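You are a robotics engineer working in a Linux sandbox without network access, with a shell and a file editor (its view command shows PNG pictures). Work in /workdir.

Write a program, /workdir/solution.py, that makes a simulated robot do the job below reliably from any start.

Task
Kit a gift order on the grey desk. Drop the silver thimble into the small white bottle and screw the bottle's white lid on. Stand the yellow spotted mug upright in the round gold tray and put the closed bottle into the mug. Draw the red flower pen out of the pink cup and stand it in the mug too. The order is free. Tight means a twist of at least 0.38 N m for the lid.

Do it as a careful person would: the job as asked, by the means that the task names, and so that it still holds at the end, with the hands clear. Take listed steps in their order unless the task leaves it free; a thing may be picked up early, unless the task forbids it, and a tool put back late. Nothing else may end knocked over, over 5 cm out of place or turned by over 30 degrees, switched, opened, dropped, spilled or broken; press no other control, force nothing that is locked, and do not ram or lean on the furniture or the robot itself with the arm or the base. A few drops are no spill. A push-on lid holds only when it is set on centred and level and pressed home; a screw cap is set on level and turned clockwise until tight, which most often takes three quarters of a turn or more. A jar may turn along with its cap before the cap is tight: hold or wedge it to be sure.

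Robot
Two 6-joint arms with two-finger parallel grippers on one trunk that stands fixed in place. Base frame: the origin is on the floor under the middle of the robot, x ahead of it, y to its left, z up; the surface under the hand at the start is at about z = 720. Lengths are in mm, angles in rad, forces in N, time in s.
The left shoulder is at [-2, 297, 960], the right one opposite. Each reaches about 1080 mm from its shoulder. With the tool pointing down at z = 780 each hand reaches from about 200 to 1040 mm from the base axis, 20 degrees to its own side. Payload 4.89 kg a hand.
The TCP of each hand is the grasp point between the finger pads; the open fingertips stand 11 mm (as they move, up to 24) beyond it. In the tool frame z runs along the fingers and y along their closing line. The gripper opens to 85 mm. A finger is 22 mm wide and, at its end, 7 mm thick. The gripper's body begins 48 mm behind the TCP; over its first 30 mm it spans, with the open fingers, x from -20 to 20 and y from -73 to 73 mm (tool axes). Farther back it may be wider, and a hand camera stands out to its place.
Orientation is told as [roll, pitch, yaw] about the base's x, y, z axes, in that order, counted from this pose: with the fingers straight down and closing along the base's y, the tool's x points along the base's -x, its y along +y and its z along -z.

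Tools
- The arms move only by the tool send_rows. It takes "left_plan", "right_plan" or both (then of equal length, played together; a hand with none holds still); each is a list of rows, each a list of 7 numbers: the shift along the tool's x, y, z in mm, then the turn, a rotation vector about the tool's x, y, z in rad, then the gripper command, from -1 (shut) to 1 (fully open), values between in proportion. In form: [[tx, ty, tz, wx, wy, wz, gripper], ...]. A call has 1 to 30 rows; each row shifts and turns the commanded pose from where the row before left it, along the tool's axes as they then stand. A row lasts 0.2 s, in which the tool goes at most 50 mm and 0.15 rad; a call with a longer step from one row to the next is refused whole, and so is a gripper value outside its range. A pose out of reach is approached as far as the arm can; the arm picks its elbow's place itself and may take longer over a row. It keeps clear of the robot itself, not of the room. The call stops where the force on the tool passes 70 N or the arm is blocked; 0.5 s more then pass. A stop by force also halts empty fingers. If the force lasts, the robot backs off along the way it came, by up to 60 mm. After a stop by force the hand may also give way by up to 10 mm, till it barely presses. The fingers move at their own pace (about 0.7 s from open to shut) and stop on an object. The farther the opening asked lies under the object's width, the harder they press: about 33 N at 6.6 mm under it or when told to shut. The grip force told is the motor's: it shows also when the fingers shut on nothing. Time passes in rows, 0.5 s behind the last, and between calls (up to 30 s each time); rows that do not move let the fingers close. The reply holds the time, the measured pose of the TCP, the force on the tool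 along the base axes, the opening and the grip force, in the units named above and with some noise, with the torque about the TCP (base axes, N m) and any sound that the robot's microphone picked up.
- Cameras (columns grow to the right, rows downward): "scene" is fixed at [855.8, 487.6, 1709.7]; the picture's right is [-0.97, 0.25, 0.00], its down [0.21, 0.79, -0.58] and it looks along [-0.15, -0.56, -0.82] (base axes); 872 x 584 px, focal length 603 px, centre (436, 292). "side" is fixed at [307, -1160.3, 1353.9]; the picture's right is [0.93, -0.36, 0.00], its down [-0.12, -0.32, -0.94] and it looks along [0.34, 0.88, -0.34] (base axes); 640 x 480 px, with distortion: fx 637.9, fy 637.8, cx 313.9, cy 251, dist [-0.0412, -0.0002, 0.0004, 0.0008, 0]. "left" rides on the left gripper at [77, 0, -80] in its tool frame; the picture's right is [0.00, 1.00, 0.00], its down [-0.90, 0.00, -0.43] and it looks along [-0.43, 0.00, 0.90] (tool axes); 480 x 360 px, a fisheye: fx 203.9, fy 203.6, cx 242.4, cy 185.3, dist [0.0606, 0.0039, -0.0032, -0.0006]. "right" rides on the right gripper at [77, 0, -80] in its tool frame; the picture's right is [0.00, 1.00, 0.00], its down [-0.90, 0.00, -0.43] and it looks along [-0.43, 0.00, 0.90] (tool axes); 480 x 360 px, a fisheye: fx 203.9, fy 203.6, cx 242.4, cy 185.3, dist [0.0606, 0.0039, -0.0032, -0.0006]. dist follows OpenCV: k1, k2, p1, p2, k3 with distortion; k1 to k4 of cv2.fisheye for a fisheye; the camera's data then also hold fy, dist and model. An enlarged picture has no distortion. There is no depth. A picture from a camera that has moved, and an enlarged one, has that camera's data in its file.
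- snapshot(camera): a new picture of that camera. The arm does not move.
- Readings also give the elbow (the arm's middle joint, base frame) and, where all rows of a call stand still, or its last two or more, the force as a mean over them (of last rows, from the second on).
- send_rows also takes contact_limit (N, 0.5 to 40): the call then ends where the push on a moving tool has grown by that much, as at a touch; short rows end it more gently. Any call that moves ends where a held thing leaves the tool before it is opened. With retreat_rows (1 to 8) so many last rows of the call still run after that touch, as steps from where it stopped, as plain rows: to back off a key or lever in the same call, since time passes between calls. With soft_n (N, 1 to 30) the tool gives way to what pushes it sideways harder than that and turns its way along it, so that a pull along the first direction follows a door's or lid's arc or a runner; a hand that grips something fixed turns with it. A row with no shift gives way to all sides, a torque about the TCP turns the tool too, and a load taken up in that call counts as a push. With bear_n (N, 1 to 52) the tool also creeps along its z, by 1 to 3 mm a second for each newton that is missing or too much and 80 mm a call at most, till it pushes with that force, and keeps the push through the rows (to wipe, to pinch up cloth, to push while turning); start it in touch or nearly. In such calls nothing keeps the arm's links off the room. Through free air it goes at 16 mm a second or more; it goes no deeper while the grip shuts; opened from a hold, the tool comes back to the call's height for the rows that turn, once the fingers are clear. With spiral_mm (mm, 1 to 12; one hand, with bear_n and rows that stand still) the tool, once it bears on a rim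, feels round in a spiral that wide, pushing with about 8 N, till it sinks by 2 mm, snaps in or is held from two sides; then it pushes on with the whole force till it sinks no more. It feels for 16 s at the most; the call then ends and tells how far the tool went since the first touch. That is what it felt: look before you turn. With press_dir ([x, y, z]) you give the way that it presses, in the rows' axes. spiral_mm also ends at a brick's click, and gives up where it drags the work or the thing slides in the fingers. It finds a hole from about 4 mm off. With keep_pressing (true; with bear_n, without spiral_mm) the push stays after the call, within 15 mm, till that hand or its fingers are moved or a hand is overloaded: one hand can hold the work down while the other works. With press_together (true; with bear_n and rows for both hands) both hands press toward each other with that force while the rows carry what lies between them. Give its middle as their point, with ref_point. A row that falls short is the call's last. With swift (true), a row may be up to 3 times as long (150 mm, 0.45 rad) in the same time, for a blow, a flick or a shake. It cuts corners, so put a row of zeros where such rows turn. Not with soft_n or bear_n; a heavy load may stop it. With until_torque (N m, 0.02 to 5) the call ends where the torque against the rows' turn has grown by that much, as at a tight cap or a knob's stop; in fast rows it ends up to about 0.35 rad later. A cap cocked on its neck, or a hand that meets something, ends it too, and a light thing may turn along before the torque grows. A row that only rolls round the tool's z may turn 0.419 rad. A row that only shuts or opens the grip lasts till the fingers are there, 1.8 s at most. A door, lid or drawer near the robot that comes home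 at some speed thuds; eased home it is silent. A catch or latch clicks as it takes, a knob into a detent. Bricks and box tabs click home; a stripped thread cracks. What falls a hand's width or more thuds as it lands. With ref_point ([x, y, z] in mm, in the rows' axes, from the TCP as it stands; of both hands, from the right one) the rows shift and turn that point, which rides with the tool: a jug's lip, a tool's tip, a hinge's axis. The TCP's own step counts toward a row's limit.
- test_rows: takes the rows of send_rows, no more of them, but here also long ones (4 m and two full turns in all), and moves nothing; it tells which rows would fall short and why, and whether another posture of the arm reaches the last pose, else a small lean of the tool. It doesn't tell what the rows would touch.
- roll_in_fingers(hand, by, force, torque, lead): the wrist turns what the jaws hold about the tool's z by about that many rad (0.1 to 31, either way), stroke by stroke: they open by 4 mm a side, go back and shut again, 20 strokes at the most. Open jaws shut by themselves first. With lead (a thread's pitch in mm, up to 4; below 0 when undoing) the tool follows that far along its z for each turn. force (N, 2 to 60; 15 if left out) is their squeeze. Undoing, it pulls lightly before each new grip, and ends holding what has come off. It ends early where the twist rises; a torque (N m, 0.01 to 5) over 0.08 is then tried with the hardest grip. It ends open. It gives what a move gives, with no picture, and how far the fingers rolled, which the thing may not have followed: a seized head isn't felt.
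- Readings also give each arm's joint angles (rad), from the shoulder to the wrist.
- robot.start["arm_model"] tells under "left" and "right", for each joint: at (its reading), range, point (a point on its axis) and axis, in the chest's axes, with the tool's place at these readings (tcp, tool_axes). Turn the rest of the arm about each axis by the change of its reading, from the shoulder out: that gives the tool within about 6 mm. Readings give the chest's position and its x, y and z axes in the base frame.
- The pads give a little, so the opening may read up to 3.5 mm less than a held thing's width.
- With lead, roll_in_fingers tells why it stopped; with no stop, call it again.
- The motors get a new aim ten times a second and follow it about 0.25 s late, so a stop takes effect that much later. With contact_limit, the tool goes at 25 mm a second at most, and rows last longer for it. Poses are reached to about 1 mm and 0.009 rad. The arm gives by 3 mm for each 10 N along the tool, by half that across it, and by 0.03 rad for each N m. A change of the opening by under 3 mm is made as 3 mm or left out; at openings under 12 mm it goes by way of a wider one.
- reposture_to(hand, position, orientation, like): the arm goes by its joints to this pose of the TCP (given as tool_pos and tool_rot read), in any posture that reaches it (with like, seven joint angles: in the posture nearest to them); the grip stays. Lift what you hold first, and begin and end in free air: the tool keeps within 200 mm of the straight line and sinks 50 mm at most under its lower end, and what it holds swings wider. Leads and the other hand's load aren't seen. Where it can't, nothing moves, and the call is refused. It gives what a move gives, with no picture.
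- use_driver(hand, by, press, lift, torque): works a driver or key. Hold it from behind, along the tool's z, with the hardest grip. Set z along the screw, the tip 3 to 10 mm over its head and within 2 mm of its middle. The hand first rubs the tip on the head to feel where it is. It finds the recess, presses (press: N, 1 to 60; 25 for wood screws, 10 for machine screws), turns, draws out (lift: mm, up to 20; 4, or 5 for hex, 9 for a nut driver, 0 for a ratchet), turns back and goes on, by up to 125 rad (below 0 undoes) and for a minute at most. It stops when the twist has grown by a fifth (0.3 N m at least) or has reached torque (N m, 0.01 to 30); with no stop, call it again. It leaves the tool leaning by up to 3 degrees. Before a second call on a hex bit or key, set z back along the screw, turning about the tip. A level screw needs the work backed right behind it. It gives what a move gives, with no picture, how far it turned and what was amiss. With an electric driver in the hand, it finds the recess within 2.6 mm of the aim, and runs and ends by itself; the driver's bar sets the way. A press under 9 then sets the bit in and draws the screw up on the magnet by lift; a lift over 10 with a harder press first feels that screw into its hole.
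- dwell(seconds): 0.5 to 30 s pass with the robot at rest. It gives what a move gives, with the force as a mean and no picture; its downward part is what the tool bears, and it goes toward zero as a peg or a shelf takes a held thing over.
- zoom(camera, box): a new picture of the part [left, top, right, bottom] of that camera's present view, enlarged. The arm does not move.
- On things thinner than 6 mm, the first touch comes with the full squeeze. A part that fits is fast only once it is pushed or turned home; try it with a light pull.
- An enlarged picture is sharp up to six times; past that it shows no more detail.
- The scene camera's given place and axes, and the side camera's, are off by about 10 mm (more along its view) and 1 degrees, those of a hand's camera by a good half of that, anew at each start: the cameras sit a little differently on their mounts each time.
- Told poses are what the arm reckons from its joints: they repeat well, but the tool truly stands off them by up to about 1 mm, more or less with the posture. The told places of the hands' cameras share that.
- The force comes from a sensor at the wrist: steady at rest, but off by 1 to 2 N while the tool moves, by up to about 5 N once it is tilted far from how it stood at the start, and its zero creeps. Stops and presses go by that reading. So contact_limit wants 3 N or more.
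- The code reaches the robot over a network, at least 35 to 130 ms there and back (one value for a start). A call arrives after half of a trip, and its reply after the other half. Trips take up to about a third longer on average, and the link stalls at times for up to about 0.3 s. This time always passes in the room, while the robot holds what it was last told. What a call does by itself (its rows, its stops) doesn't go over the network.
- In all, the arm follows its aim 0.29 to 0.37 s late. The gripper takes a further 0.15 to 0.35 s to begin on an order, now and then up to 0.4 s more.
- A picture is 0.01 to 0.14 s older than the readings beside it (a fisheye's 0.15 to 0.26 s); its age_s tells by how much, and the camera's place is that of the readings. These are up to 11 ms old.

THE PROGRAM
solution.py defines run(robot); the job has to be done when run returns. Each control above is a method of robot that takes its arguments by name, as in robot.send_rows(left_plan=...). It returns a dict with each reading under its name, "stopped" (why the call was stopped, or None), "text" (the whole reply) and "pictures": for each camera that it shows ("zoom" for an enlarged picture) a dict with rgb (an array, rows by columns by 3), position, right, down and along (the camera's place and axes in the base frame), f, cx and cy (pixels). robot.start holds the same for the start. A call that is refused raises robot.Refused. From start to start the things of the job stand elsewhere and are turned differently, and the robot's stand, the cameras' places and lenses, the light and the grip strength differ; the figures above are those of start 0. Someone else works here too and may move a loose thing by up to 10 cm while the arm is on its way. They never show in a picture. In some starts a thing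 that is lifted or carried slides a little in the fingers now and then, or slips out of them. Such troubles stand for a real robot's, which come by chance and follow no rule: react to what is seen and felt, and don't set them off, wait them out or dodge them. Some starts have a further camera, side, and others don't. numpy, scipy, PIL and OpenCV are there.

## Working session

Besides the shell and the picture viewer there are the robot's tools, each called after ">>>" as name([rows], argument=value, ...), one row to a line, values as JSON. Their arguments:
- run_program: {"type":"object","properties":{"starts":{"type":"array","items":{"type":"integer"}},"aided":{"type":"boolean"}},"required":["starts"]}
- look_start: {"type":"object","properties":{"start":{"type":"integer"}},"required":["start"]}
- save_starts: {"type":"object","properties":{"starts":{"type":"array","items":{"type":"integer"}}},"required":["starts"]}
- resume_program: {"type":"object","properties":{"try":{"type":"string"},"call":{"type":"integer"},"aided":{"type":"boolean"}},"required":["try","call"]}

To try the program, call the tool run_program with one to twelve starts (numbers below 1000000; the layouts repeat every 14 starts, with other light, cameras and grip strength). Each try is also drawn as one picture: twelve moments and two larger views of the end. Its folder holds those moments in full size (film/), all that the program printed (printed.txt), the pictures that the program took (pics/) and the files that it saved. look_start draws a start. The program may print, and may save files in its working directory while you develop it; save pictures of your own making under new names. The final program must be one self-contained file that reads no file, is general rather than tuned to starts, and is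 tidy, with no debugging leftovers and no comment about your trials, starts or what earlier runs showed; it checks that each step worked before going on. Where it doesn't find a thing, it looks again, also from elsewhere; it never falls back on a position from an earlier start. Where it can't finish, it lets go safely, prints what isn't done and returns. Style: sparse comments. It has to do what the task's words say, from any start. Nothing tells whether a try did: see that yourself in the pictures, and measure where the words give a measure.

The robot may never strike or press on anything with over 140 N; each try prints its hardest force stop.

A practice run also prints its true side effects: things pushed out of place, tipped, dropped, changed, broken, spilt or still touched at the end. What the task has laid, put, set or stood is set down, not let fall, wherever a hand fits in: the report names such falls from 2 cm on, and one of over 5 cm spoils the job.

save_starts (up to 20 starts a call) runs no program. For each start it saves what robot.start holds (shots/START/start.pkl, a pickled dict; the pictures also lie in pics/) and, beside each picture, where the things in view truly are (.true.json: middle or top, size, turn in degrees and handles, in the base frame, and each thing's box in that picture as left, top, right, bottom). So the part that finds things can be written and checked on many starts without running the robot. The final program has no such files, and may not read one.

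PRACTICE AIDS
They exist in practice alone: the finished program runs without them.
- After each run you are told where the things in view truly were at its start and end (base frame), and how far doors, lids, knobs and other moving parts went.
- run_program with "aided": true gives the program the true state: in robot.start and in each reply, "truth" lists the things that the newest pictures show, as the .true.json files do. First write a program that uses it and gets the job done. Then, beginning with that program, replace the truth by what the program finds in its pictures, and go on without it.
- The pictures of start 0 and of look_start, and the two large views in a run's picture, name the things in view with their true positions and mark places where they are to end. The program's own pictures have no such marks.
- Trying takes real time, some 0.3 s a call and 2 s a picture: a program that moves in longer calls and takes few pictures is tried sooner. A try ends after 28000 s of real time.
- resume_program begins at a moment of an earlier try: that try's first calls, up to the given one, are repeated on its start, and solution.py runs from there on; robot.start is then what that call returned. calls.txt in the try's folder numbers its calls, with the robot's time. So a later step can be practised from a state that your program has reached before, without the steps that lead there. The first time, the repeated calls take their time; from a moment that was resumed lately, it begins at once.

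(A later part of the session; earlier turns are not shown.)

>>> run_program(starts=[30,31,32,33,34,35,36,37,38,39,40,41], aided=true)

```text
start 30: the program ran to its end; ended at 550 s after 366 calls; force stops 0; side effects: none; picture: runs/035_start30/film.png
truly, at the start (base frame, mm): thimble middle [612.0, -104.0, 751.0], turned 69.0 degrees; calcium bottle middle [630.0, -167.0, 775.0], turned 120.0 degrees; mug middle [895.0, -258.0, 795.0], turned -45.0 degrees; coin dish middle [869.0, 103.0, 752.0], turned 153.0 degrees; flower pen middle [874.0, -458.0, 830.0], turned -22.0 degrees; scanner lid middle [577.0, -637.0, 880.0], turned to -0.0 degrees (shut 0.0, open 65.0); printer ink door middle [456.0, -569.0, 813.0], turned to -0.0 degrees (shut 0.0, open 85.0); ink cartridge middle [488.0, -601.0, 804.0], turned -135.0 degrees; printer middle [548.0, -661.0, 854.0], turned -135.0 degrees; printer power key middle [374.0, -730.0, 872.0], slid to -0.0 (shut 0.0, open 2.0); printer copy key middle [398.0, -754.0, 872.0], slid to -0.0 (shut 0.0, open 2.0); lid middle [707.0, -70.0, 747.0], turned -45.0 degrees; printer scan key middle [423.0, -779.0, 872.0], slid to -0.0 (shut 0.0, open 2.0); memo pad middle [767.0, -342.0, 758.0], turned -33.0 degrees; memo pad middle [764.0, -339.0, 746.0], turned -45.0 degrees
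truly, at the end (base frame, mm): thimble middle [867.0, 108.0, 765.0], turned 69.0 degrees; calcium bottle middle [870.0, 107.0, 785.0], turned 120.0 degrees; mug middle [880.0, 93.0, 801.0], turned -44.0 degrees; coin dish middle [869.0, 103.0, 752.0], turned 153.0 degrees; flower pen middle [886.0, 81.0, 839.0], turned 85.0 degrees; printer ink door middle [456.0, -569.0, 813.0], turned to -0.0 degrees (shut 0.0, open 85.0); scanner lid middle [577.0, -637.0, 880.0], turned to -0.0 degrees (shut 0.0, open 65.0); ink cartridge middle [488.0, -601.0, 804.0], turned -135.0 degrees; printer power key middle [374.0, -730.0, 872.0], slid to -0.0 (shut 0.0, open 2.0); printer middle [548.0, -661.0, 854.0], turned -135.0 degrees; printer copy key middle [398.0, -754.0, 872.0], slid to -0.0 (shut 0.0, open 2.0); memo pad middle [767.0, -342.0, 758.0], turned -33.0 degrees; memo pad middle [764.0, -339.0, 746.0], turned -45.0 degrees; printer scan key middle [423.0, -779.0, 872.0], slid to -0.0 (shut 0.0, open 2.0)
truly, parts that move: scanner lid turns from 0 (shut) to 65 (open) degrees: -0 at the start, -0 to -0 on the way, -0 at the end; printer ink door turns from 0 (shut) to 85 (open) degrees: -0 at the start, -0 to -0 on the way, -0 at the end; printer power key slides from 0 (shut) to 2 (open) mm: -0 at the start, -0 to -0 on the way, -0 at the end; printer copy key slides from 0 (shut) to 2 (open) mm: -0 at the start, -0 to -0 on the way, -0 at the end; printer scan key slides from 0 (shut) to 2 (open) mm: -0 at the start, -0 to -0 on the way, -0 at the end; monitor power key slides from 0 (shut) to 2 (open) mm: -0 at the start, -0 to -0 on the way, -0 at the end; keyboard tray slides from 0 (shut) to 250 (open) mm: 0 at the start, 0 to 0 on the way, 0 at the end
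The gift order is kitted.

start 31: the program ran to its end; ended at 679 s after 449 calls; force stops 0; side effects: none; picture: runs/035_start31/film.png
truly, at the start (base frame, mm): thimble middle [558.0, -167.0, 751.0], turned 45.0 degrees; calcium bottle middle [776.0, -147.0, 775.0], turned 136.0 degrees; mug middle [833.0, -243.0, 795.0], turned 133.0 degrees; coin dish middle [905.0, 106.0, 752.0], turned -165.0 degrees; flower pen middle [874.0, -458.0, 830.0], turned -22.0 degrees; printer ink door middle [456.0, -569.0, 813.0], turned to -0.0 degrees (shut 0.0, open 85.0)
truly, at the end (base frame, mm): thimble middle [907.0, 121.0, 762.0], turned 5.0 degrees; calcium bottle middle [911.0, 119.0, 785.0], turned 131.0 degrees; mug middle [897.0, 120.0, 801.0], turned 136.0 degrees; coin dish middle [905.0, 106.0, 752.0], turned -165.0 degrees; flower pen middle [923.0, 89.0, 836.0], turned 69.0 degrees; printer ink door middle [456.0, -569.0, 813.0], turned to -0.0 degrees (shut 0.0, open 85.0); scanner lid middle [577.0, -637.0, 880.0], turned to -0.0 degrees (shut 0.0, open 65.0); ink cartridge middle [488.0, -601.0, 804.0], turned -135.0 degrees; printer power key middle [374.0, -730.0, 872.0], slid to -0.0 (shut 0.0, open 2.0); printer middle [548.0, -661.0, 854.0], turned -135.0 degrees; printer copy key middle [398.0, -754.0, 872.0], slid to -0.0 (shut 0.0, open 2.0); memo pad middle [767.0, -342.0, 758.0], turned -33.0 degrees; memo pad middle [764.0, -339.0, 746.0], turned -45.0 degrees; printer scan key middle [423.0, -779.0, 872.0], slid to -0.0 (shut 0.0, open 2.0)
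truly, parts that move: printer ink door turns from 0 (shut) to 85 (open) degrees: -0 at the start, -0 to -0 on the way, -0 at the end; monitor power key slides from 0 (shut) to 2 (open) mm: -0 at the start, -0 to -0 on the way, -0 at the end; scanner lid turns from 0 (shut) to 65 (open) degrees: -0 at the start, -0 to -0 on the way, -0 at the end; printer power key slides from 0 (shut) to 2 (open) mm: -0 at the start, -0 to -0 on the way, -0 at the end; printer copy key slides from 0 (shut) to 2 (open) mm: -0 at the start, -0 to -0 on the way, -0 at the end; printer scan key slides from 0 (shut) to 2 (open) mm: -0 at the start, -0 to -0 on the way, -0 at the end; top desk drawer slides from 0 (shut) to 336 (open) mm: 0 at the start, 0 to 0 on the way, 0 at the end; keyboard tray slides from 0 (shut) to 250 (open) mm: 0 at the start, 0 to 0 on the way, 0 at the end
Trouble: the thimble slipped out of the right hand.
Trouble: the thimble slipped out of the right hand.
Trouble: the mug slipped out of the left hand.
Trouble: the mug slipped out of the left hand.
The gift order is kitted.

start 32: the program ran to its end; ended at 553 s after 341 calls; force stops 0; side effects: none; picture: runs/035_start32/film.png
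truly, at the start (base frame, mm): thimble middle [694.0, -143.0, 751.0], turned -46.0 degrees; calcium bottle middle [706.0, -270.0, 775.0], turned -143.0 degrees; mug middle [895.0, -258.0, 795.0], turned -45.0 degrees; coin dish middle [803.0, 44.0, 752.0], turned -160.0 degrees; flower pen middle [874.0, -458.0, 830.0], turned -22.0 degrees; scanner lid middle [577.0, -637.0, 880.0], turned to -0.0 degrees (shut 0.0, open 65.0); printer ink door middle [456.0, -569.0, 813.0], turned to -0.0 degrees (shut 0.0, open 85.0); ink cartridge middle [488.0, -601.0, 804.0], turned -135.0 degrees; printer middle [548.0, -661.0, 854.0], turned -135.0 degrees; printer power key middle [374.0, -730.0, 872.0], slid to -0.0 (shut 0.0, open 2.0); printer copy key middle [398.0, -754.0, 872.0], slid to -0.0 (shut 0.0, open 2.0); printer scan key middle [423.0, -779.0, 872.0], slid to -0.0 (shut 0.0, open 2.0); memo pad middle [767.0, -342.0, 758.0], turned -33.0 degrees; memo pad middle [764.0, -339.0, 746.0], turned -45.0 degrees
truly, at the end (base frame, mm): thimble middle [802.0, 51.0, 762.0], turned 42.0 degrees; calcium bottle middle [805.0, 49.0, 785.0], turned -139.0 degrees; mug middle [820.0, 34.0, 801.0], turned -42.0 degrees; coin dish middle [803.0, 44.0, 752.0], turned -160.0 degrees; flower pen middle [828.0, 27.0, 839.0], turned 72.0 degrees; printer ink door middle [456.0, -569.0, 813.0], turned to -0.0 degrees (shut 0.0, open 85.0); scanner lid middle [577.0, -637.0, 880.0], turned to -0.0 degrees (shut 0.0, open 65.0); ink cartridge middle [488.0, -601.0, 804.0], turned -135.0 degrees; printer power key middle [374.0, -730.0, 872.0], slid to -0.0 (shut 0.0, open 2.0); printer middle [548.0, -661.0, 854.0], turned -135.0 degrees; printer copy key middle [398.0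, -754.0, 872.0], slid to -0.0 (shut 0.0, open 2.0); memo pad middle [767.0, -342.0, 758.0], turned -33.0 degrees; memo pad middle [764.0, -339.0, 746.0], turned -45.0 degrees; printer scan key middle [423.0, -779.0, 872.0], slid to -0.0 (shut 0.0, open 2.0)
truly, parts that move: scanner lid turns from 0 (shut) to 65 (open) degrees: -0 at the start, -0 to -0 on the way, -0 at the end; printer ink door turns from 0 (shut) to 85 (open) degrees: -0 at the start, -0 to -0 on the way, -0 at the end; printer power key slides from 0 (shut) to 2 (open) mm: -0 at the start, -0 to -0 on the way, -0 at the end; printer copy key slides from 0 (shut) to 2 (open) mm: -0 at the start, -0 to -0 on the way, -0 at the end; printer scan key slides from 0 (shut) to 2 (open) mm: -0 at the start, -0 to -0 on the way, -0 at the end; monitor power key slides from 0 (shut) to 2 (open) mm: -0 at the start, -0 to -0 on the way, -0 at the end; top desk drawer slides from 0 (shut) to 336 (open) mm: 0 at the start, 0 to 0 on the way, 0 at the end; keyboard tray slides from 0 (shut) to 250 (open) mm: 0 at the start, 0 to 0 on the way, 0 at the end
The gift order is kitted.

start 33: the program ran to its end; ended at 572 s after 351 calls; force stops 0; side effects: none; picture: runs/035_start33/film.png
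truly, at the start (base frame, mm): thimble middle [696.0, -176.0, 751.0], turned 18.0 degrees; calcium bottle middle [850.0, -116.0, 775.0], turned 83.0 degrees; mug middle [966.0, -258.0, 795.0], turned -45.0 degrees; coin dish middle [957.0, 126.0, 752.0], turned 9.0 degrees; flower pen middle [944.0, -458.0, 830.0], turned -22.0 degrees; printer ink door middle [527.0, -569.0, 813.0], turned to -0.0 degrees (shut 0.0, open 85.0); scanner lid middle [648.0, -637.0, 880.0], turned to -0.0 degrees (shut 0.0, open 65.0); ink cartridge middle [559.0, -601.0, 804.0], turned -135.0 degrees
truly, at the end (base frame, mm): thimble middle [965.0, 132.0, 765.0], turned -85.0 degrees; calcium bottle middle [958.0, 132.0, 785.0], turned 64.0 degrees; mug middle [969.0, 119.0, 801.0], turned -39.0 degrees; coin dish middle [957.0, 126.0, 752.0], turned 9.0 degrees; flower pen middle [975.0, 109.0, 839.0], turned 63.0 degrees; printer ink door middle [527.0, -569.0, 813.0], turned to -0.0 degrees (shut 0.0, open 85.0); ink cartridge middle [559.0, -601.0, 804.0], turned -135.0 degrees; scanner lid middle [648.0, -637.0, 880.0], turned to -0.0 degrees (shut 0.0, open 65.0); printer power key middle [444.0, -730.0, 872.0], slid to -0.0 (shut 0.0, open 2.0); printer copy key middle [469.0, -754.0, 872.0], slid to -0.0 (shut 0.0, open 2.0); printer middle [619.0, -661.0, 854.0], turned -135.0 degrees; printer scan key middle [494.0, -779.0, 872.0], slid to -0.0 (shut 0.0, open 2.0)
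truly, parts that move: printer ink door turns from 0 (shut) to 85 (open) degrees: -0 at the start, -0 to -0 on the way, -0 at the end; scanner lid turns from 0 (shut) to 65 (open) degrees: -0 at the start, -0 to -0 on the way, -0 at the end; monitor power key slides from 0 (shut) to 2 (open) mm: -0 at the start, -0 to -0 on the way, -0 at the end; printer power key slides from 0 (shut) to 2 (open) mm: -0 at the start, -0 to -0 on the way, -0 at the end; printer copy key slides from 0 (shut) to 2 (open) mm: -0 at the start, -0 to -0 on the way, -0 at the end; printer scan key slides from 0 (shut) to 2 (open) mm: -0 at the start, -0 to -0 on the way, -0 at the end; top desk drawer slides from 0 (shut) to 336 (open) mm: 0 at the start, 0 to 0 on the way, 0 at the end; keyboard tray slides from 0 (shut) to 250 (open) mm: 0 at the start, 0 to 0 on the way, 0 at the end
The gift order is kitted.

start 34: the program ran to its end; ended at 641 s after 396 calls; force stops 0; side effects: none; picture: runs/035_start34/film.png
truly, at the start (base frame, mm): thimble middle [785.0, -141.0, 751.0], turned 17.0 degrees; calcium bottle middle [513.0, -129.0, 775.0], turned -93.0 degrees; mug middle [895.0, -258.0, 795.0], turned -45.0 degrees; coin dish middle [928.0, 74.0, 752.0], turned -133.0 degrees; flower pen middle [874.0, -458.0, 830.0], turned -22.0 degrees; scanner lid middle [577.0, -637.0, 880.0], turned to -0.0 degrees (shut 0.0, open 65.0); printer ink door middle [456.0, -569.0, 813.0], turned to -0.0 degrees (shut 0.0, open 85.0); ink cartridge middle [488.0, -601.0, 804.0], turned -135.0 degrees; printer middle [548.0, -661.0, 854.0], turned -135.0 degrees; printer power key middle [374.0, -730.0, 872.0], slid to -0.0 (shut 0.0, open 2.0); printer copy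 key middle [398.0, -754.0, 872.0], slid to -0.0 (shut 0.0, open 2.0); printer scan key middle [423.0, -779.0, 872.0], slid to -0.0 (shut 0.0, open 2.0); memo pad middle [767.0, -342.0, 758.0], turned -33.0 degrees; memo pad middle [764.0, -339.0, 746.0], turned -45.0 degrees
truly, at the end (base frame, mm): thimble middle [931.0, 83.0, 765.0], turned -165.0 degrees; calcium bottle middle [930.0, 79.0, 785.0], turned -90.0 degrees; mug middle [945.0, 64.0, 801.0], turned -39.0 degrees; coin dish middle [928.0, 74.0, 752.0], turned -133.0 degrees; flower pen middle [952.0, 56.0, 839.0], turned 70.0 degrees; printer ink door middle [456.0, -569.0, 813.0], turned to -0.0 degrees (shut 0.0, open 85.0); scanner lid middle [577.0, -637.0, 880.0], turned to -0.0 degrees (shut 0.0, open 65.0); ink cartridge middle [488.0, -601.0, 804.0], turned -135.0 degrees; printer power key middle [374.0, -730.0, 872.0], slid to -0.0 (shut 0.0, open 2.0); printer middle [548.0, -661.0, 854.0], turned -135.0 degrees; printer copy key middle [398.0, -754.0, 872.0], slid to -0.0 (shut 0.0, open 2.0); memo pad middle [767.0, -342.0, 758.0], turned -33.0 degrees; memo pad middle [764.0, -339.0, 746.0], turned -45.0 degrees; printer scan key middle [423.0, -779.0, 872.0], slid to -0.0 (shut 0.0, open 2.0)
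truly, parts that move: scanner lid turns from 0 (shut) to 65 (open) degrees: -0 at the start, -0 to -0 on the way, -0 at the end; printer ink door turns from 0 (shut) to 85 (open) degrees: -0 at the start, -0 to -0 on the way, -0 at the end; printer power key slides from 0 (shut) to 2 (open) mm: -0 at the start, -0 to -0 on the way, -0 at the end; printer copy key slides from 0 (shut) to 2 (open) mm: -0 at the start, -0 to -0 on the way, -0 at the end; printer scan key slides from 0 (shut) to 2 (open) mm: -0 at the start, -0 to -0 on the way, -0 at the end; monitor power key slides from 0 (shut) to 2 (open) mm: -0 at the start, -0 to -0 on the way, -0 at the end; top desk drawer slides from 0 (shut) to 336 (open) mm: 0 at the start, 0 to 0 on the way, 0 at the end; keyboard tray slides from 0 (shut) to 250 (open) mm: 0 at the start, 0 to 0 on the way, 0 at the end
Trouble: the thimble slipped out of the right hand.
The gift order is kitted.

start 35: the program ran to its end; ended at 545 s after 355 calls; force stops 0; side effects: none; picture: runs/035_start35/film.png
truly, at the start (base frame, mm): thimble middle [750.0, -218.0, 751.0], turned -69.0 degrees; calcium bottle middle [745.0, -135.0, 775.0], turned 169.0 degrees; mug middle [895.0, -259.0, 795.0], turned -45.0 degrees; coin dish middle [931.0, 107.0, 752.0], turned 129.0 degrees; flower pen middle [873.0, -459.0, 830.0], turned -22.0 degrees; scanner lid middle [577.0, -637.0, 880.0], turned to -0.0 degrees (shut 0.0, open 65.0); memo pad middle [767.0, -342.0, 758.0], turned -33.0 degrees; memo pad middle [764.0, -339.0, 746.0], turned -45.0 degrees; printer ink door middle [456.0, -569.0, 813.0], turned to -0.0 degrees (shut 0.0, open 85.0); pen cup middle [902.0, -464.0, 795.0], turned -45.0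 degrees; ink cartridge middle [488.0, -601.0, 804.0], turned -135.0 degrees; lid middle [707.0, -71.0, 747.0], turned -45.0 degrees; printer middle [548.0, -661.0, 854.0], turned -135.0 degrees
truly, at the end (base frame, mm): thimble middle [931.0, 107.0, 765.0], turned -68.0 degrees; calcium bottle middle [930.0, 113.0, 785.0], turned 164.0 degrees; mug middle [941.0, 96.0, 801.0], turned -47.0 degrees; coin dish middle [931.0, 107.0, 752.0], turned 129.0 degrees; flower pen middle [948.0, 89.0, 838.0], turned 57.0 degrees; printer ink door middle [456.0, -569.0, 813.0], turned to -0.0 degrees (shut 0.0, open 85.0); scanner lid middle [577.0, -637.0, 880.0], turned to -0.0 degrees (shut 0.0, open 65.0); ink cartridge middle [488.0, -601.0, 804.0], turned -135.0 degrees; printer power key middle [373.0, -730.0, 872.0], slid to -0.0 (shut 0.0, open 2.0); printer middle [548.0, -661.0, 854.0], turned -135.0 degrees; printer copy key middle [398.0, -754.0, 872.0], slid to -0.0 (shut 0.0, open 2.0); memo pad middle [767.0, -342.0, 758.0], turned -33.0 degrees; memo pad middle [764.0, -339.0, 746.0], turned -45.0 degrees; printer scan key middle [423.0, -779.0, 872.0], slid to -0.0 (shut 0.0, open 2.0)
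truly, parts that move: scanner lid turns from 0 (shut) to 65 (open) degrees: -0 at the start, -0 to -0 on the way, -0 at the end; printer ink door turns from 0 (shut) to 85 (open) degrees: -0 at the start, -0 to -0 on the way, -0 at the end; monitor power key slides from 0 (shut) to 2 (open) mm: -0 at the start, -0 to -0 on the way, -0 at the end; printer power key slides from 0 (shut) to 2 (open) mm: -0 at the start, -0 to -0 on the way, -0 at the end; printer copy key slides from 0 (shut) to 2 (open) mm: -0 at the start, -0 to -0 on the way, -0 at the end; printer scan key slides from 0 (shut) to 2 (open) mm: -0 at the start, -0 to -0 on the way, -0 at the end; top desk drawer slides from 0 (shut) to 336 (open) mm: 0 at the start, 0 to 0 on the way, 0 at the end; keyboard tray slides from 0 (shut) to 250 (open) mm: 0 at the start, 0 to 0 on the way, 0 at the end
The gift order is kitted.

start 36: the program ran to its end; ended at 590 s after 366 calls; force stops 0; side effects: none; picture: runs/035_start36/film.png
truly, at the start (base frame, mm): thimble middle [562.0, -165.0, 751.0], turned 91.0 degrees; calcium bottle middle [670.0, -273.0, 775.0], turned 85.0 degrees; mug middle [860.0, -294.0, 795.0], turned -45.0 degrees; coin dish middle [870.0, 31.0, 752.0], turned 138.0 degrees; flower pen middle [838.0, -494.0, 830.0], turned -22.0 degrees; scanner lid middle [542.0, -672.0, 880.0], turned to -0.0 degrees (shut 0.0, open 65.0); memo pad middle [731.0, -377.0, 758.0], turned -33.0 degrees; memo pad middle [728.0, -374.0, 746.0], turned -45.0 degrees; printer ink door middle [421.0, -604.0, 813.0], turned to -0.0 degrees (shut 0.0, open 85.0); pen cup middle [867.0, -499.0, 795.0], turned -45.0 degrees; printer middle [513.0, -696.0, 854.0], turned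 -135.0 degrees; lid middle [672.0, -106.0, 747.0], turned -45.0 degrees
truly, at the end (base frame, mm): thimble middle [873.0, 35.0, 765.0], turned 136.0 degrees; calcium bottle middle [875.0, 40.0, 785.0], turned 83.0 degrees; mug middle [885.0, 25.0, 801.0], turned -45.0 degrees; coin dish middle [870.0, 31.0, 752.0], turned 138.0 degrees; flower pen middle [891.0, 13.0, 839.0], turned 85.0 degrees; printer ink door middle [421.0, -604.0, 813.0], turned to -0.0 degrees (shut 0.0, open 85.0); scanner lid middle [542.0, -672.0, 880.0], turned to -0.0 degrees (shut 0.0, open 65.0); ink cartridge middle [453.0, -636.0, 804.0], turned -135.0 degrees; memo pad middle [731.0, -377.0, 758.0], turned -33.0 degrees; memo pad middle [728.0, -374.0, 746.0], turned -45.0 degrees; printer middle [513.0, -696.0, 854.0], turned -135.0 degrees; printer power key middle [338.0, -765.0, 872.0], slid to -0.0 (shut 0.0, open 2.0)
truly, parts that move: scanner lid turns from 0 (shut) to 65 (open) degrees: -0 at the start, -0 to -0 on the way, -0 at the end; printer ink door turns from 0 (shut) to 85 (open) degrees: -0 at the start, -0 to -0 on the way, -0 at the end; monitor power key slides from 0 (shut) to 2 (open) mm: -0 at the start, -0 to -0 on the way, -0 at the end; printer power key slides from 0 (shut) to 2 (open) mm: -0 at the start, -0 to -0 on the way, -0 at the end; keyboard tray slides from 0 (shut) to 250 (open) mm: 0 at the start, 0 to 0 on the way, 0 at the end; top desk drawer slides from 0 (shut) to 336 (open) mm: 0 at the start, 0 to 0 on the way, 0 at the end
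Trouble: the thimble slipped out of the right hand.
The gift order is kitted.

start 37: the program ran to its end; ended at 553 s after 354 calls; force stops 0; side effects: none; picture: runs/035_start37/film.png
truly, at the start (base frame, mm): thimble middle [692.0, -307.0, 751.0], turned 67.0 degrees; calcium bottle middle [772.0, -210.0, 775.0], turned -136.0 degrees; mug middle [869.0, -292.0, 795.0], turned -40.0 degrees; coin dish middle [880.0, -24.0, 752.0], turned 92.0 degrees; flower pen middle [909.0, -494.0, 830.0], turned -22.0 degrees; printer ink door middle [491.0, -604.0, 813.0], turned to -0.0 degrees (shut 0.0, open 85.0); scanner lid middle [612.0, -672.0, 880.0], turned to -0.0 degrees (shut 0.0, open 65.0); ink cartridge middle [524.0, -636.0, 804.0], turned -135.0 degrees; printer power key middle [409.0, -765.0, 872.0], slid to -0.0 (shut 0.0, open 2.0); printer copy key middle [434.0, -790.0, 872.0], slid to -0.0 (shut 0.0, open 2.0); printer middle [583.0, -696.0, 854.0], turned -135.0 degrees; printer scan key middle [459.0, -814.0, 872.0], slid to -0.0 (shut 0.0, open 2.0); lid middle [743.0, -106.0, 747.0], turned -45.0 degrees
truly, at the end (base frame, mm): thimble middle [882.0, -17.0, 765.0], turned 55.0 degrees; calcium bottle middle [882.0, -19.0, 785.0], turned -135.0 degrees; mug middle [894.0, -32.0, 801.0], turned -35.0 degrees; coin dish middle [880.0, -24.0, 752.0], turned 92.0 degrees; flower pen middle [895.0, -46.0, 840.0], turned 82.0 degrees; printer ink door middle [491.0, -604.0, 813.0], turned to -0.0 degrees (shut 0.0, open 85.0); ink cartridge middle [524.0, -636.0, 804.0], turned -135.0 degrees; scanner lid middle [612.0, -672.0, 880.0], turned to -0.0 degrees (shut 0.0, open 65.0); printer power key middle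 [409.0, -765.0, 872.0], slid to -0.0 (shut 0.0, open 2.0); printer middle [583.0, -696.0, 854.0], turned -135.0 degrees; printer copy key middle [434.0, -790.0, 872.0], slid to -0.0 (shut 0.0, open 2.0); memo pad middle [802.0, -377.0, 758.0], turned -33.0 degrees
truly, parts that move: printer ink door turns from 0 (shut) to 85 (open) degrees: -0 at the start, -0 to -0 on the way, -0 at the end; scanner lid turns from 0 (shut) to 65 (open) degrees: -0 at the start, -0 to -0 on the way, -0 at the end; printer power key slides from 0 (shut) to 2 (open) mm: -0 at the start, -0 to -0 on the way, -0 at the end; printer copy key slides from 0 (shut) to 2 (open) mm: -0 at the start, -0 to -0 on the way, -0 at the end; printer scan key slides from 0 (shut) to 2 (open) mm: -0 at the start, -0 to -0 on the way, -0 at the end; monitor power key slides from 0 (shut) to 2 (open) mm: -0 at the start, -0 to -0 on the way, -0 at the end; top desk drawer slides from 0 (shut) to 336 (open) mm: 0 at the start, 0 to 0 on the way, 0 at the end; keyboard tray slides from 0 (shut) to 250 (open) mm: 0 at the start, 0 to 0 on the way, 0 at the end
The gift order is kitted.

start 38: the program ran to its end; ended at 576 s after 373 calls; force stops 0; side effects: none; picture: runs/035_start38/film.png
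truly, at the start (base frame, mm): thimble middle [644.0, -57.0, 751.0], turned 26.0 degrees; calcium bottle middle [661.0, -164.0, 775.0], turned 2.0 degrees; mug middle [931.0, -223.0, 795.0], turned -45.0 degrees; coin dish middle [864.0, 97.0, 752.0], turned -149.0 degrees; flower pen middle [909.0, -423.0, 830.0], turned -22.0 degrees; printer ink door middle [491.0, -533.0, 813.0], turned to -0.0 degrees (shut 0.0, open 85.0); scanner lid middle [612.0, -601.0, 880.0], turned to -0.0 degrees (shut 0.0, open 65.0); ink cartridge middle [523.0, -565.0, 804.0], turned -135.0 degrees
truly, at the end (base frame, mm): thimble middle [863.0, 106.0, 765.0], turned 27.0 degrees; calcium bottle middle [865.0, 99.0, 785.0], turned 4.0 degrees; mug middle [875.0, 85.0, 801.0], turned -45.0 degrees; coin dish middle [864.0, 97.0, 752.0], turned -149.0 degrees; flower pen middle [881.0, 73.0, 839.0], turned 43.0 degrees; printer ink door middle [491.0, -533.0, 813.0], turned to -0.0 degrees (shut 0.0, open 85.0); scanner lid middle [612.0, -601.0, 880.0], turned to -0.0 degrees (shut 0.0, open 65.0); ink cartridge middle [523.0, -565.0, 804.0], turned -135.0 degrees; printer power key middle [409.0, -694.0, 872.0], slid to -0.0 (shut 0.0, open 2.0); printer copy key middle [434.0, -719.0, 872.0], slid to -0.0 (shut 0.0, open 2.0); printer middle [583.0, -625.0, 854.0], turned -135.0 degrees; printer scan key middle [459.0, -744.0, 872.0], slid to -0.0 (shut 0.0, open 2.0)
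truly, parts that move: printer ink door turns from 0 (shut) to 85 (open) degrees: -0 at the start, -0 to -0 on the way, -0 at the end; scanner lid turns from 0 (shut) to 65 (open) degrees: -0 at the start, -0 to -0 on the way, -0 at the end; monitor power key slides from 0 (shut) to 2 (open) mm: -0 at the start, -0 to -0 on the way, -0 at the end; printer power key slides from 0 (shut) to 2 (open) mm: -0 at the start, -0 to -0 on the way, -0 at the end; printer copy key slides from 0 (shut) to 2 (open) mm: -0 at the start, -0 to -0 on the way, -0 at the end; printer scan key slides from 0 (shut) to 2 (open) mm: -0 at the start, -0 to -0 on the way, -0 at the end; top desk drawer slides from 0 (shut) to 336 (open) mm: 0 at the start, 0 to 0 on the way, 0 at the end; keyboard tray slides from 0 (shut) to 250 (open) mm: 0 at the start, 0 to 0 on the way, 0 at the end
Trouble: the pen met something in the mug.
The gift order is kitted.

start 39: the program ran to its end; ended at 552 s after 364 calls; force stops 0; side effects: none; picture: runs/035_start39/film.png
truly, at the start (base frame, mm): thimble middle [617.0, -73.0, 751.0], turned 22.0 degrees; calcium bottle middle [748.0, -138.0, 775.0], turned -130.0 degrees; mug middle [899.0, -241.0, 795.0], turned -41.0 degrees; coin dish middle [911.0, 5.0, 752.0], turned -84.0 degrees; flower pen middle [944.0, -458.0, 830.0], turned -22.0 degrees; scanner lid middle [648.0, -637.0, 880.0], turned to -0.0 degrees (shut 0.0, open 65.0); printer ink door middle [527.0, -569.0, 813.0], turned to -0.0 degrees (shut 0.0, open 85.0); ink cartridge middle [559.0, -601.0, 804.0], turned -135.0 degrees; printer middle [619.0, -661.0, 854.0], turned -135.0 degrees; printer power key middle [444.0, -730.0, 872.0], slid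 to -0.0 (shut 0.0, open 2.0); printer copy key middle [469.0, -754.0, 872.0], slid to -0.0 (shut 0.0, open 2.0); printer scan key middle [494.0, -779.0, 872.0], slid to -0.0 (shut 0.0, open 2.0); memo pad middle [837.0, -342.0, 758.0], turned -33.0 degrees; memo pad middle [835.0, -339.0, 746.0], turned -45.0 degrees
truly, at the end (base frame, mm): thimble middle [912.0, 12.0, 765.0], turned 36.0 degrees; calcium bottle middle [911.0, 11.0, 785.0], turned -129.0 degrees; mug middle [922.0, -2.0, 801.0], turned -39.0 degrees; coin dish middle [911.0, 5.0, 752.0], turned -84.0 degrees; flower pen middle [925.0, -15.0, 840.0], turned 63.0 degrees; printer ink door middle [527.0, -569.0, 813.0], turned to -0.0 degrees (shut 0.0, open 85.0); ink cartridge middle [559.0, -601.0, 804.0], turned -135.0 degrees; scanner lid middle [648.0, -637.0, 880.0], turned to -0.0 degrees (shut 0.0, open 65.0); printer power key middle [444.0, -730.0, 872.0], slid to -0.0 (shut 0.0, open 2.0); printer copy key middle [469.0, -754.0, 872.0], slid to -0.0 (shut 0.0, open 2.0); printer middle [619.0, -661.0, 854.0], turned -135.0 degrees; printer scan key middle [494.0, -779.0, 872.0], slid to -0.0 (shut 0.0, open 2.0)
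truly, parts that move: scanner lid turns from 0 (shut) to 65 (open) degrees: -0 at the start, -0 to -0 on the way, -0 at the end; printer ink door turns from 0 (shut) to 85 (open) degrees: -0 at the start, -0 to -0 on the way, -0 at the end; printer power key slides from 0 (shut) to 2 (open) mm: -0 at the start, -0 to -0 on the way, -0 at the end; printer copy key slides from 0 (shut) to 2 (open) mm: -0 at the start, -0 to -0 on the way, -0 at the end; printer scan key slides from 0 (shut) to 2 (open) mm: -0 at the start, -0 to -0 on the way, -0 at the end; monitor power key slides from 0 (shut) to 2 (open) mm: -0 at the start, -0 to -0 on the way, -0 at the end; top desk drawer slides from 0 (shut) to 336 (open) mm: 0 at the start, 0 to 0 on the way, 0 at the end; keyboard tray slides from 0 (shut) to 250 (open) mm: 0 at the start, 0 to 0 on the way, 0 at the end
The gift order is kitted.

start 40: the program ran to its end; ended at 573 s after 367 calls; force stops 0; side effects: none; picture: runs/035_start40/film.png
truly, at the start (base frame, mm): thimble middle [503.0, -122.0, 751.0], turned 80.0 degrees; calcium bottle middle [772.0, -216.0, 775.0], turned -57.0 degrees; mug middle [895.0, -258.0, 795.0], turned -45.0 degrees; coin dish middle [900.0, 110.0, 752.0], turned -171.0 degrees; flower pen middle [874.0, -458.0, 830.0], turned -22.0 degrees; scanner lid middle [577.0, -637.0, 880.0], turned to -0.0 degrees (shut 0.0, open 65.0); printer ink door middle [456.0, -569.0, 813.0], turned to -0.0 degrees (shut 0.0, open 85.0); ink cartridge middle [488.0, -601.0, 804.0], turned -135.0 degrees; printer middle [548.0, -661.0, 854.0], turned -135.0 degrees; memo pad middle [767.0, -342.0, 758.0], turned -33.0 degrees; memo pad middle [764.0, -339.0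, 746.0], turned -45.0 degrees; pen cup middle [902.0, -463.0, 795.0], turned -45.0 degrees; printer power key middle [374.0, -730.0, 872.0], slid to -0.0 (shut 0.0, open 2.0); printer copy key middle [398.0, -754.0, 872.0], slid to -0.0 (shut 0.0, open 2.0); printer scan key middle [423.0, -779.0, 872.0], slid to -0.0 (shut 0.0, open 2.0); lid middle [707.0, -70.0, 747.0], turned -45.0 degrees
truly, at the end (base frame, mm): thimble middle [897.0, 118.0, 765.0], turned 68.0 degrees; calcium bottle middle [899.0, 118.0, 785.0], turned -69.0 degrees; mug middle [909.0, 102.0, 801.0], turned -47.0 degrees; coin dish middle [900.0, 110.0, 752.0], turned -171.0 degrees; flower pen middle [916.0, 94.0, 838.0], turned 64.0 degrees; printer ink door middle [456.0, -569.0, 813.0], turned to -0.0 degrees (shut 0.0, open 85.0); scanner lid middle [577.0, -637.0, 880.0], turned to -0.0 degrees (shut 0.0, open 65.0); ink cartridge middle [488.0, -601.0, 804.0], turned -135.0 degrees; printer power key middle [374.0, -730.0, 872.0], slid to -0.0 (shut 0.0, open 2.0); printer middle [548.0, -661.0, 854.0], turned -135.0 degrees; printer copy key middle [398.0, -754.0, 872.0], slid to -0.0 (shut 0.0, open 2.0); memo pad middle [767.0, -342.0, 758.0], turned -33.0 degrees; memo pad middle [764.0, -339.0, 746.0], turned -45.0 degrees; printer scan key middle [423.0, -779.0, 872.0], slid to -0.0 (shut 0.0, open 2.0)
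truly, parts that move: scanner lid turns from 0 (shut) to 65 (open) degrees: -0 at the start, -0 to -0 on the way, -0 at the end; printer ink door turns from 0 (shut) to 85 (open) degrees: -0 at the start, -0 to -0 on the way, -0 at the end; printer power key slides from 0 (shut) to 2 (open) mm: -0 at the start, -0 to -0 on the way, -0 at the end; printer copy key slides from 0 (shut) to 2 (open) mm: -0 at the start, -0 to -0 on the way, -0 at the end; printer scan key slides from 0 (shut) to 2 (open) mm: -0 at the start, -0 to -0 on the way, -0 at the end; monitor power key slides from 0 (shut) to 2 (open) mm: -0 at the start, -0 to -0 on the way, -0 at the end; top desk drawer slides from 0 (shut) to 336 (open) mm: 0 at the start, 0 to 0 on the way, 0 at the end; keyboard tray slides from 0 (shut) to 250 (open) mm: 0 at the start, 0 to 0 on the way, 0 at the end
The gift order is kitted.

start 41: the program ran to its end; ended at 568 s after 369 calls; force stops 0; side effects: none; picture: runs/035_start41/film.png
truly, at the start (base frame, mm): thimble middle [510.0, -196.0, 751.0], turned -18.0 degrees; calcium bottle middle [603.0, -316.0, 775.0], turned -32.0 degrees; mug middle [860.0, -294.0, 795.0], turned -45.0 degrees; coin dish middle [792.0, -31.0, 752.0], turned -88.0 degrees; flower pen middle [838.0, -494.0, 830.0], turned -22.0 degrees; scanner lid middle [542.0, -672.0, 880.0], turned to -0.0 degrees (shut 0.0, open 65.0); printer ink door middle [421.0, -604.0, 813.0], turned to -0.0 degrees (shut 0.0, open 85.0); ink cartridge middle [453.0, -636.0, 804.0], turned -135.0 degrees; printer middle [513.0, -696.0, 854.0], turned -135.0 degrees; memo pad middle [731.0, -377.0, 758.0], turned -33.0 degrees; printer power key middle [338.0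, -765.0, 872.0], slid to -0.0 (shut 0.0, open 2.0); memo pad middle [728.0, -374.0, 746.0], turned -45.0 degrees; printer copy key middle [363.0, -790.0, 872.0], slid to -0.0 (shut 0.0, open 2.0)
truly, at the end (base frame, mm): thimble middle [797.0, -32.0, 765.0], turned -8.0 degrees; calcium bottle middle [794.0, -27.0, 785.0], turned -25.0 degrees; mug middle [806.0, -41.0, 801.0], turned -45.0 degrees; coin dish middle [792.0, -31.0, 752.0], turned -88.0 degrees; flower pen middle [812.0, -51.0, 839.0], turned 59.0 degrees; printer ink door middle [421.0, -604.0, 813.0], turned to -0.0 degrees (shut 0.0, open 85.0); scanner lid middle [542.0, -672.0, 880.0], turned to -0.0 degrees (shut 0.0, open 65.0); ink cartridge middle [453.0, -636.0, 804.0], turned -135.0 degrees; memo pad middle [731.0, -377.0, 758.0], turned -33.0 degrees; memo pad middle [728.0, -374.0, 746.0], turned -45.0 degrees; printer middle [513.0, -696.0, 854.0], turned -135.0 degrees; printer power key middle [338.0, -765.0, 872.0], slid to -0.0 (shut 0.0, open 2.0)
truly, parts that move: scanner lid turns from 0 (shut) to 65 (open) degrees: -0 at the start, -0 to -0 on the way, -0 at the end; printer ink door turns from 0 (shut) to 85 (open) degrees: -0 at the start, -0 to -0 on the way, -0 at the end; printer power key slides from 0 (shut) to 2 (open) mm: -0 at the start, -0 to -0 on the way, -0 at the end; printer copy key slides from 0 (shut) to 2 (open) mm: -0 at the start, -0 to -0 on the way, -0 at the end; monitor power key slides from 0 (shut) to 2 (open) mm: -0 at the start, -0 to -0 on the way, -0 at the end; keyboard tray slides from 0 (shut) to 250 (open) mm: 0 at the start, 0 to 0 on the way, 0 at the end; top desk drawer slides from 0 (shut) to 336 (open) mm: 0 at the start, 0 to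 0 on the way, 0 at the end
The gift order is kitted.
```

```bash
cd /workdir/dev && python3 dg.py 035 "" 150
```

```text
== 035_start30
  survey 68 t96 sight right mug [806.6 32.9 740.0] (([-0.5 -2.4 0.0] 0.35))
  drop_thim 93 t129 sight right bottle [630.2 -166.9 740.0] (([20.2 -20.9 0.0] 0.24) ([7.5 -21.3 0.0] 0.17))
  drop_thim 93 t129 LOST bottle
  drop_thim 96 t131 sight right bottle [770.6 -3.1 740.0] (([-1.6 0.9 0.0] 0.54) ([-13.0 9.5 0.0] 0.40))
  serve_mug 333 t505 sight left mug [841.6 110.1 740.0] (([-0.82 0.31 0] 0.57))
  serve_mug 334 t505 sight left mug [842.3 93.2 740.0] (([-2.8 1.5 0.0] 0.44))
  check_ord 361 t541    err tray [2.6 -1.0] tilt 0 z (742 761)
== 035_start31
  drop_thim 83 t122 stop right stopped in row 8 (right hand): the held thing left the tool; the commanded pose is now the [558.3 -167.5 902.3 0 0 0] 0
  drop_thim 83 t122 !! Trouble: the thimble slipped out of the right hand.
  drop_thim 96 t140 retrieve thimble [562.3 -169.3 740.0] 180 0.46 [564.1 -169.4 740.0] 1
  drop_thim 108 t160 stop right stopped in row 3 (right hand): the held thing left the tool; the commanded pose is now the [629.2 -162.6 901.8 0 0 -0.01] 0
  drop_thim 108 t160 !! Trouble: the thimble slipped out of the right hand.
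  drop_thim 126 t184 retrieve thimble [579.0 -175.8 740.0] 180 0.46 [580.9 -175.6 740.0] 1
  stand_pen 338 t538 sight left mug [667.9 -61.0 740.0] (([0.06 -0.72 0] 0.58))
  serve_mug 360 t570 sight left mug [878.0 116.3 740.0] (([-2.1 -0.6 0.0] 0.57))
  serve_mug 361 t570 sight left mug [878.0 116.1 740.0] (([-2.1 -0.3 0.0] 0.56))
  serve_mug 362 t570 sight left mug [876.6 100.2 740.0] (([-2.3 1.6 0.0] 0.44))
  serve_mug 376 t590 stop left stopped in row 4 (left hand): the held thing left the tool; the commanded pose is now the  [675.5 -21.9 882.0 -0.05 -0.51 -0.34] 0
  serve_mug 376 t590 !! Trouble: the mug slipped out of the left hand.
  serve_mug 384 t597 sight left mug [877.8 116.2 740.0] (([-1.8 -0.5 0.0] 0.56))
  serve_mug 385 t597 sight left mug [877.8 116.0 740.0] (([-2.0 -0.4 0.0] 0.56))
  serve_mug 386 t597 sight left mug [876.7 99.9 740.0] (([-2.2 1.7 0.0] 0.44))
  serve_mug 404 t624 stop left stopped in row 9 (left hand): the held thing left the tool; the commanded pose is now the  [846.9 100.0 881.4 -0.05 -0.50 -0.34] 0
  serve_mug 404 t624 !! Trouble: the mug slipped out of the left hand.
  serve_mug 413 t632 sight left mug [779.3 30.5 740.0] (([-0.32 -0.79 0] 0.56))
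  serve_mug 414 t632 sight left mug [779.2 30.5 740.0] (([-0.4 -1.0 0.0] 0.54))
  serve_mug 415 t632 sight left mug [878.0 116.1 740.0] (([-2.1 -0.6 0.0] 0.53))
== 035_start32
  stand_pen 252 t418    err cup [1.6 -2.0] tilt 0 z (740 850)
  stand_pen 256 t423    err cup [1.3 -2.5] tilt 0 z (740 850)
  serve_mug 312 t514 sight left mug [775.6 50.5 740.0] (([-0.67 -0.05 0] 0.56))
  serve_mug 313 t514 sight left mug [775.5 50.5 740.0] (([-0.54 0.12 0] 0.56))
  serve_mug 314 t514 sight left mug [771.9 34.7 740.0] (([0.4 1.5 0.0] 0.43))
== 035_start33
  stage_mug 207 t343 sight right mug [954.4 -247.7 740.0] ()
  stage_mug 207 t343 LOST mug
  serve_mug 318 t526 sight left mug [924.9 132.3 740.0] (([0.6 -10.0 0.0] 0.50) ([-1.1 -0.5 0.0] 0.42))
  serve_mug 319 t526 sight left mug [924.3 118.6 740.0] (([1.4 3.7 0.0] 0.50))
  serve_mug 320 t526 sight left mug [924.3 118.6 740.0] (([1.3 3.6 0.0] 0.50))
== 035_start34
  drop_thim 91 t136 stop right stopped in row 6 (right hand): the held thing left the tool; the commanded pose is now the [653.1 -134.3 901.0 0.01 -0 0] 0
  drop_thim 91 t136 !! Trouble: the thimble slipped out of the right hand.
  drop_thim 106 t157 retrieve thimble [747.9 -71.9 740.0] 176 0.82 [750.6 -70.0 740.0] 0.47
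  seat_lid 155 t241 sight right lid [707.1 -70.0 740.0] (([-1.9 13.8 0.0] 1) ([8.7 24.6 0.0] 0.29))
  serve_mug 355 t584 sight left mug [897.1 83.4 740.0] (([1.0 -1.8 0.0] 0.56) ([0.6 -13.5 0.0] 0.51))
  serve_mug 356 t584 sight left mug [896.3 67.2 740.0] (([1.6 3.3 0.0] 0.49))
  serve_mug 357 t584 sight left mug [896.3 67.2 740.0] (([1.4 2.8 0.0] 0.53))
== 035_start35
  seat_lid 159 t232 SLID lid [3.3 -0.4 -3.4] 0.78
  seat_lid 159 t232    err lid [-3.2 0.8] tilt 0 z (803 818)
  serve_mug 316 t493 sight left mug [899.6 112.6 740.0] (([1.3 0.3 0.0] 0.58) ([2.2 -15.1 0.0] 0.47))
  serve_mug 317 t493 sight left mug [899.6 112.8 740.0] (([1.4 0.2 0.0] 0.58) ([2.1 -15.3 0.0] 0.47))
  serve_mug 318 t493 sight left mug [900.2 96.4 740.0] (([1.6 1.0 0.0] 0.50))
== 035_start36
  drop_thim 88 t132 stop right stopped in row 7 (right hand): the held thing left the tool; the commanded pose is now the [654.8 -256.8 902.0 0 0 0] 0
  drop_thim 88 t132 !! Trouble: the thimble slipped out of the right hand.
  drop_thim 105 t156 retrieve thimble [624.7 -96.8 740.0] 224 0.49 [623.1 -98.0 740.0] 1
  drop_thim 105 t156    err thimble [2.7 1.2] tilt 0 z (740 762)
  serve_mug 332 t540 sight left mug [841.6 38.5 740.0] (([-0.28 -0.08 0] 0.44) ([-1.9 -13.5 0.0] 0.40))
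== 035_start37
  serve_mug 322 t510 sight left mug [851.1 -16.8 740.0] (([0.5 -1.9 0.0] 0.50))
  serve_mug 323 t510 sight left mug [850.0 -29.9 740.0] (([1.5 5.0 0.0] 0.47) ([0.1 12.8 0.0] 0.40))
  serve_mug 324 t510 sight left mug [850.0 -30.0 740.0] (([1.5 4.7 0.0] 0.50) ([-2.5 15.1 0.0] 0.42))
  check_ord 350 t545    err tray [1.6 -2.4] tilt 0 z (742 761)
== 035_start38
  survey 81 t117 sight right mug [798.7 25.8 740.0] (([-2.6 0.7 0.0] 0.39))
  survey 82 t117 sight right cup [543.5 -201.9 740.0] (([0.45 0.45 0] 0.31))
  stand_pen 295 t467 !! Trouble: the pen met something in the mug.
  serve_mug 337 t525 sight left mug [836.6 104.2 740.0] (([-1.2 -0.0 0.0] 0.54))
  check_ord 368 t566    err tray [1.5 -2.1] tilt 0 z (742 761)
== 035_start39
  serve_mug 328 t505 sight left mug [878.7 4.0 740.0] (([-0.6 4.5 0.0] 0.42))
  serve_mug 329 t505 sight left mug [879.3 7.7 740.0] (([-1.3 0.3 0.0] 0.43) ([-4.6 8.3 0.0] 0.40))
  serve_mug 330 t505 sight left mug [733.9 -61.0 740.0] (([0.09 -0.22 0] 0.49))
== 035_start40
  seat_lid 165 t246 SLID lid [0.6 0.6 -4.3] 0.83
  serve_mug 332 t523 sight left mug [870.3 116.7 740.0] (([-1.7 -0.4 0.0] 0.53))
  check_ord 364 t568    err served mug [-2.7 0.1] tilt 0 z (746 856)
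== 035_start41
  seat_lid 119 t162 sight right lid [672.1 -106.7 740.0] (([22.3 7.5 0.0] 0.42) ([14.6 -15.2 0.0] 0.32))
  seat_lid 177 t266 seat spiral [-0.10 0.58 0.20]
  stand_pen 312 t492    err mug [1.0 -2.4] tilt 0 z (740 850)
  serve_mug 333 t520 sight left mug [761.8 -40.9 740.0] (([1.1 1.2 0.0] 0.49))
  serve_mug 334 t520 sight left mug [629.8 -101.2 740.0] (([0.05 -0.17 0] 0.40))
  serve_mug 361 t556    err tray [2.0 -1.7] tilt 0 z (742 761)
  check_ord 366 t561    err tray [1.9 -1.9] tilt 0 z (742 761)
```

```bash
cd /workdir/runs && awk '$1>=243 && $1<=325' 035_start38/log.txt | grep -v "moved thimble\|moved lid\|room\|cup" | cut -c1-175; echo; awk '$1>=376' 035_start31/log.txt | grep "moved mug\|scene\|down\|take\|check_\|err served" | cut -c1-220; echo; awk '$1>=83 && $1<=106' 035_start36/log.txt | grep "thimble" | cut -c1-200
```

```text
245 t391    moved calcium bottle (701.00 -26.00 897.00) (701.00 -25.00 779.00) 0
245 t391 sight right mug [700.4 -26.7 740.0] (([0.34 0.94 0.00] 0.99))
245 t391    err mug [0.2 2.2] tilt 0 z (740.00 850.00)
245 t391 handle 316.00
246 t391 sight right closed bottle [702.2 -23.9 744.0] (([-1.1 0.6 0.0] 0.97))
246 t391    err closed bottle [0.1 1.8] tilt 0 z (744.00 814.00)
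246 t391 STEP stand_pen
256 t408    err pen [2.7 2.3 -3.8] tilt 29 z (737.00 922.00)
262 t416    err pen [2.5 2.0 -3.6] tilt 29 z (737.00 922.00)
269 t428 take pen 8.70 25.50
280 t450    moved flower pen (909.00 -423.00 830.00) (712.00 -54.00 966.00) 1
280 t450 gauge pen [-4.8 0.0 0.0] [0.03 -0.00 1.00] 0.74
280 t450    err pen [-0.3 1.2 -0.9] tilt 1 z (870.00 1062.00)
281 t450 sight left mug [700.7 -25.7 740.0] (([0.2 -2.9 0.0] 0.99) ([0.2 -3.0 0.0] 0.99))
281 t450    err mug [0.41 -0.77] tilt 0 z (740.00 850.00)
290 t461    moved flower pen (712.00 -54.00 966.00) (732.00 -59.00 965.00) 11
290 t461 gauge pen [-0.64 0.00 0.00] [0.20 -0.01 0.98] 0.69
290 t461    err pen [-1.6 1.2 -0.7] tilt 11 z (868.00 1062.00)
291 t461 sight left mug [700.9 -28.7 740.0] (([-0.24 -0.17 0.00] 0.99))
291 t461    err mug [0.18 -0.94] tilt 0 z (740.00 850.00)
295 t467 stop right stopped in row 4 (right hand): the force on the tool changed by as much as was asked; the  [722.6 -56.8 992.9 -0.00 -1.16 0.01] 8.10
295 t467 pen down [20.7 -2.5 106.3]
295 t467 !! Trouble: the pen met something in the mug.
296 t467    moved flower pen (732.00 -59.00 965.00) (729.00 -58.00 945.00) 10
296 t467 scene ((thimble (699.00 -18.00 759.00) 0) (calcium bottle (701.00 -25.00 779.00) 0) (mug (712.00 -39.00 795.00) 0) (flower pen (729.00 -58.00 945.00) 10) (lid (701.00
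296 t467 STEP stand_pen
302 t474    moved flower pen (729.00 -58.00 945.00) (718.00 -57.00 966.00) 2
302 t474 gauge pen [0.27 0.00 0.00] [0.03 -0.00 1.00] 0.75
302 t474    err pen [-1.1 1.1 -0.6] tilt 2 z (870.00 1062.00)
303 t474 sight left mug [700.7 -28.8 740.0] (([0.13 0.07 0.00] 0.99))
303 t474    err mug [0.30 -0.87] tilt 0 z (740.00 850.00)
308 t480    moved flower pen (718.00 -57.00 966.00) (733.00 -59.00 964.00) 11
308 t480 gauge pen [-0.00 -0.00 0.00] [0.19 -0.01 0.98] 0.69
308 t480    err pen [-1.6 1.9 -0.2] tilt 11 z (867.00 1061.00)
309 t480 sight left mug [700.8 -28.8 740.0] (([0.06 0.07 0.00] 0.99))
309 t480    err mug [0.37 -0.80] tilt 0 z (740.00 850.00)
311 t489 stop right stopped in row 30 (right hand): the force on the tool changed by as much as was asked; the [702.7 -55.9 886.7 0.03 -1.16 -0.02] 8.10
311 t489 pen down [0.8 2.2 0.2]
312 t489    moved flower pen (733.00 -59.00 964.00) (708.00 -56.00 839.00) 10
312 t489 sight left mug [700.9 -28.7 740.0] (([-0.2 -1.1 0.0] 0.68))
312 t489    err mug [0.1 -1.9] tilt 0 z (740.00 850.00)
315 t492    moved flower pen (708.00 -56.00 839.00) (716.00 -52.00 833.00) 23
322 t505 sight right mug [700.9 -28.7 740.0] (([-0.4 2.5 0.0] 0.96) ([-16.8 -6.1 0.0] 0.11))
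322 t505    err mug [-0.0 1.7] tilt 0 z (740.00 850.00)
322 t505 handle 314.00
323 t505 pen mug [-18.7 -20.8 5.0] [0.35 -0.03 0.94] 0.54
323 t505    err pen [-2.3 2.2 -1.8] tilt 23 z (738.00 928.00)
323 t505 STEP serve_mug

377 t590    moved mug (656.00 -49.00 795.00) (657.00 -39.00 795.00) 0
377 t590 scene ((thimble (672.00 -41.00 756.00) 97) (calcium bottle (669.00 -46.00 779.00) 0) (mug (657.00 -39.00 795.00) 0) (flower pen (682.00 -73.00 832.00) 25) (lid (669.00 -46.00 811.00) 0))
402 t620 take mug 6.50 27.60
405 t624    moved mug (657.00 -39.00 795.00) (768.00 42.00 797.00) 0
405 t624 scene ((thimble (776.00 41.00 758.00) 98) (calcium bottle (781.00 39.00 781.00) 0) (mug (768.00 42.00 797.00) 0) (flower pen (791.00 8.00 833.00) 27) (lid (781.00 39.00 813.00) 0))
433 t657 take mug 8.10 27.70
438 t663    moved mug (768.00 42.00 797.00) (894.00 121.00 828.00) 2
440 t667 down mug True [906.2 105.7 -0.9]
441 t667    moved mug (894.00 121.00 828.00) (896.00 119.00 802.00) 3
443 t671 STEP check_order
444 t671    err served mug [0.04 0.04] tilt 0 z (746.00 856.00)

84 t125 take thimble 16.80 30.90
88 t132 !! Trouble: the thimble slipped out of the right hand.
89 t132    moved thimble (562.00 -165.00 751.00) (622.00 -98.00 751.00) 0
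89 t132 scene ((thimble (622.00 -98.00 751.00) 0) (calcium bottle (670.00 -273.00 775.00) 0) (mug (860.00 -294.00 795.00) 0) (flower pen (838.00 -494.00 830.00) 29) (lid (672.00 -106.00 747.00) 0))
89 t132 STEP drop_thimble
99 t147 hints thimble (([622.5 -98.8 740.0] 1.00) ([623.3 -101.7 740.0] 0.88))
105 t156 retrieve thimble [624.7 -96.8 740.0] 224.00 0.49 [623.1 -98.0 740.0] 1.00
105 t156    err thimble [2.7 1.2] tilt 0 z (740.00 762.00)
```

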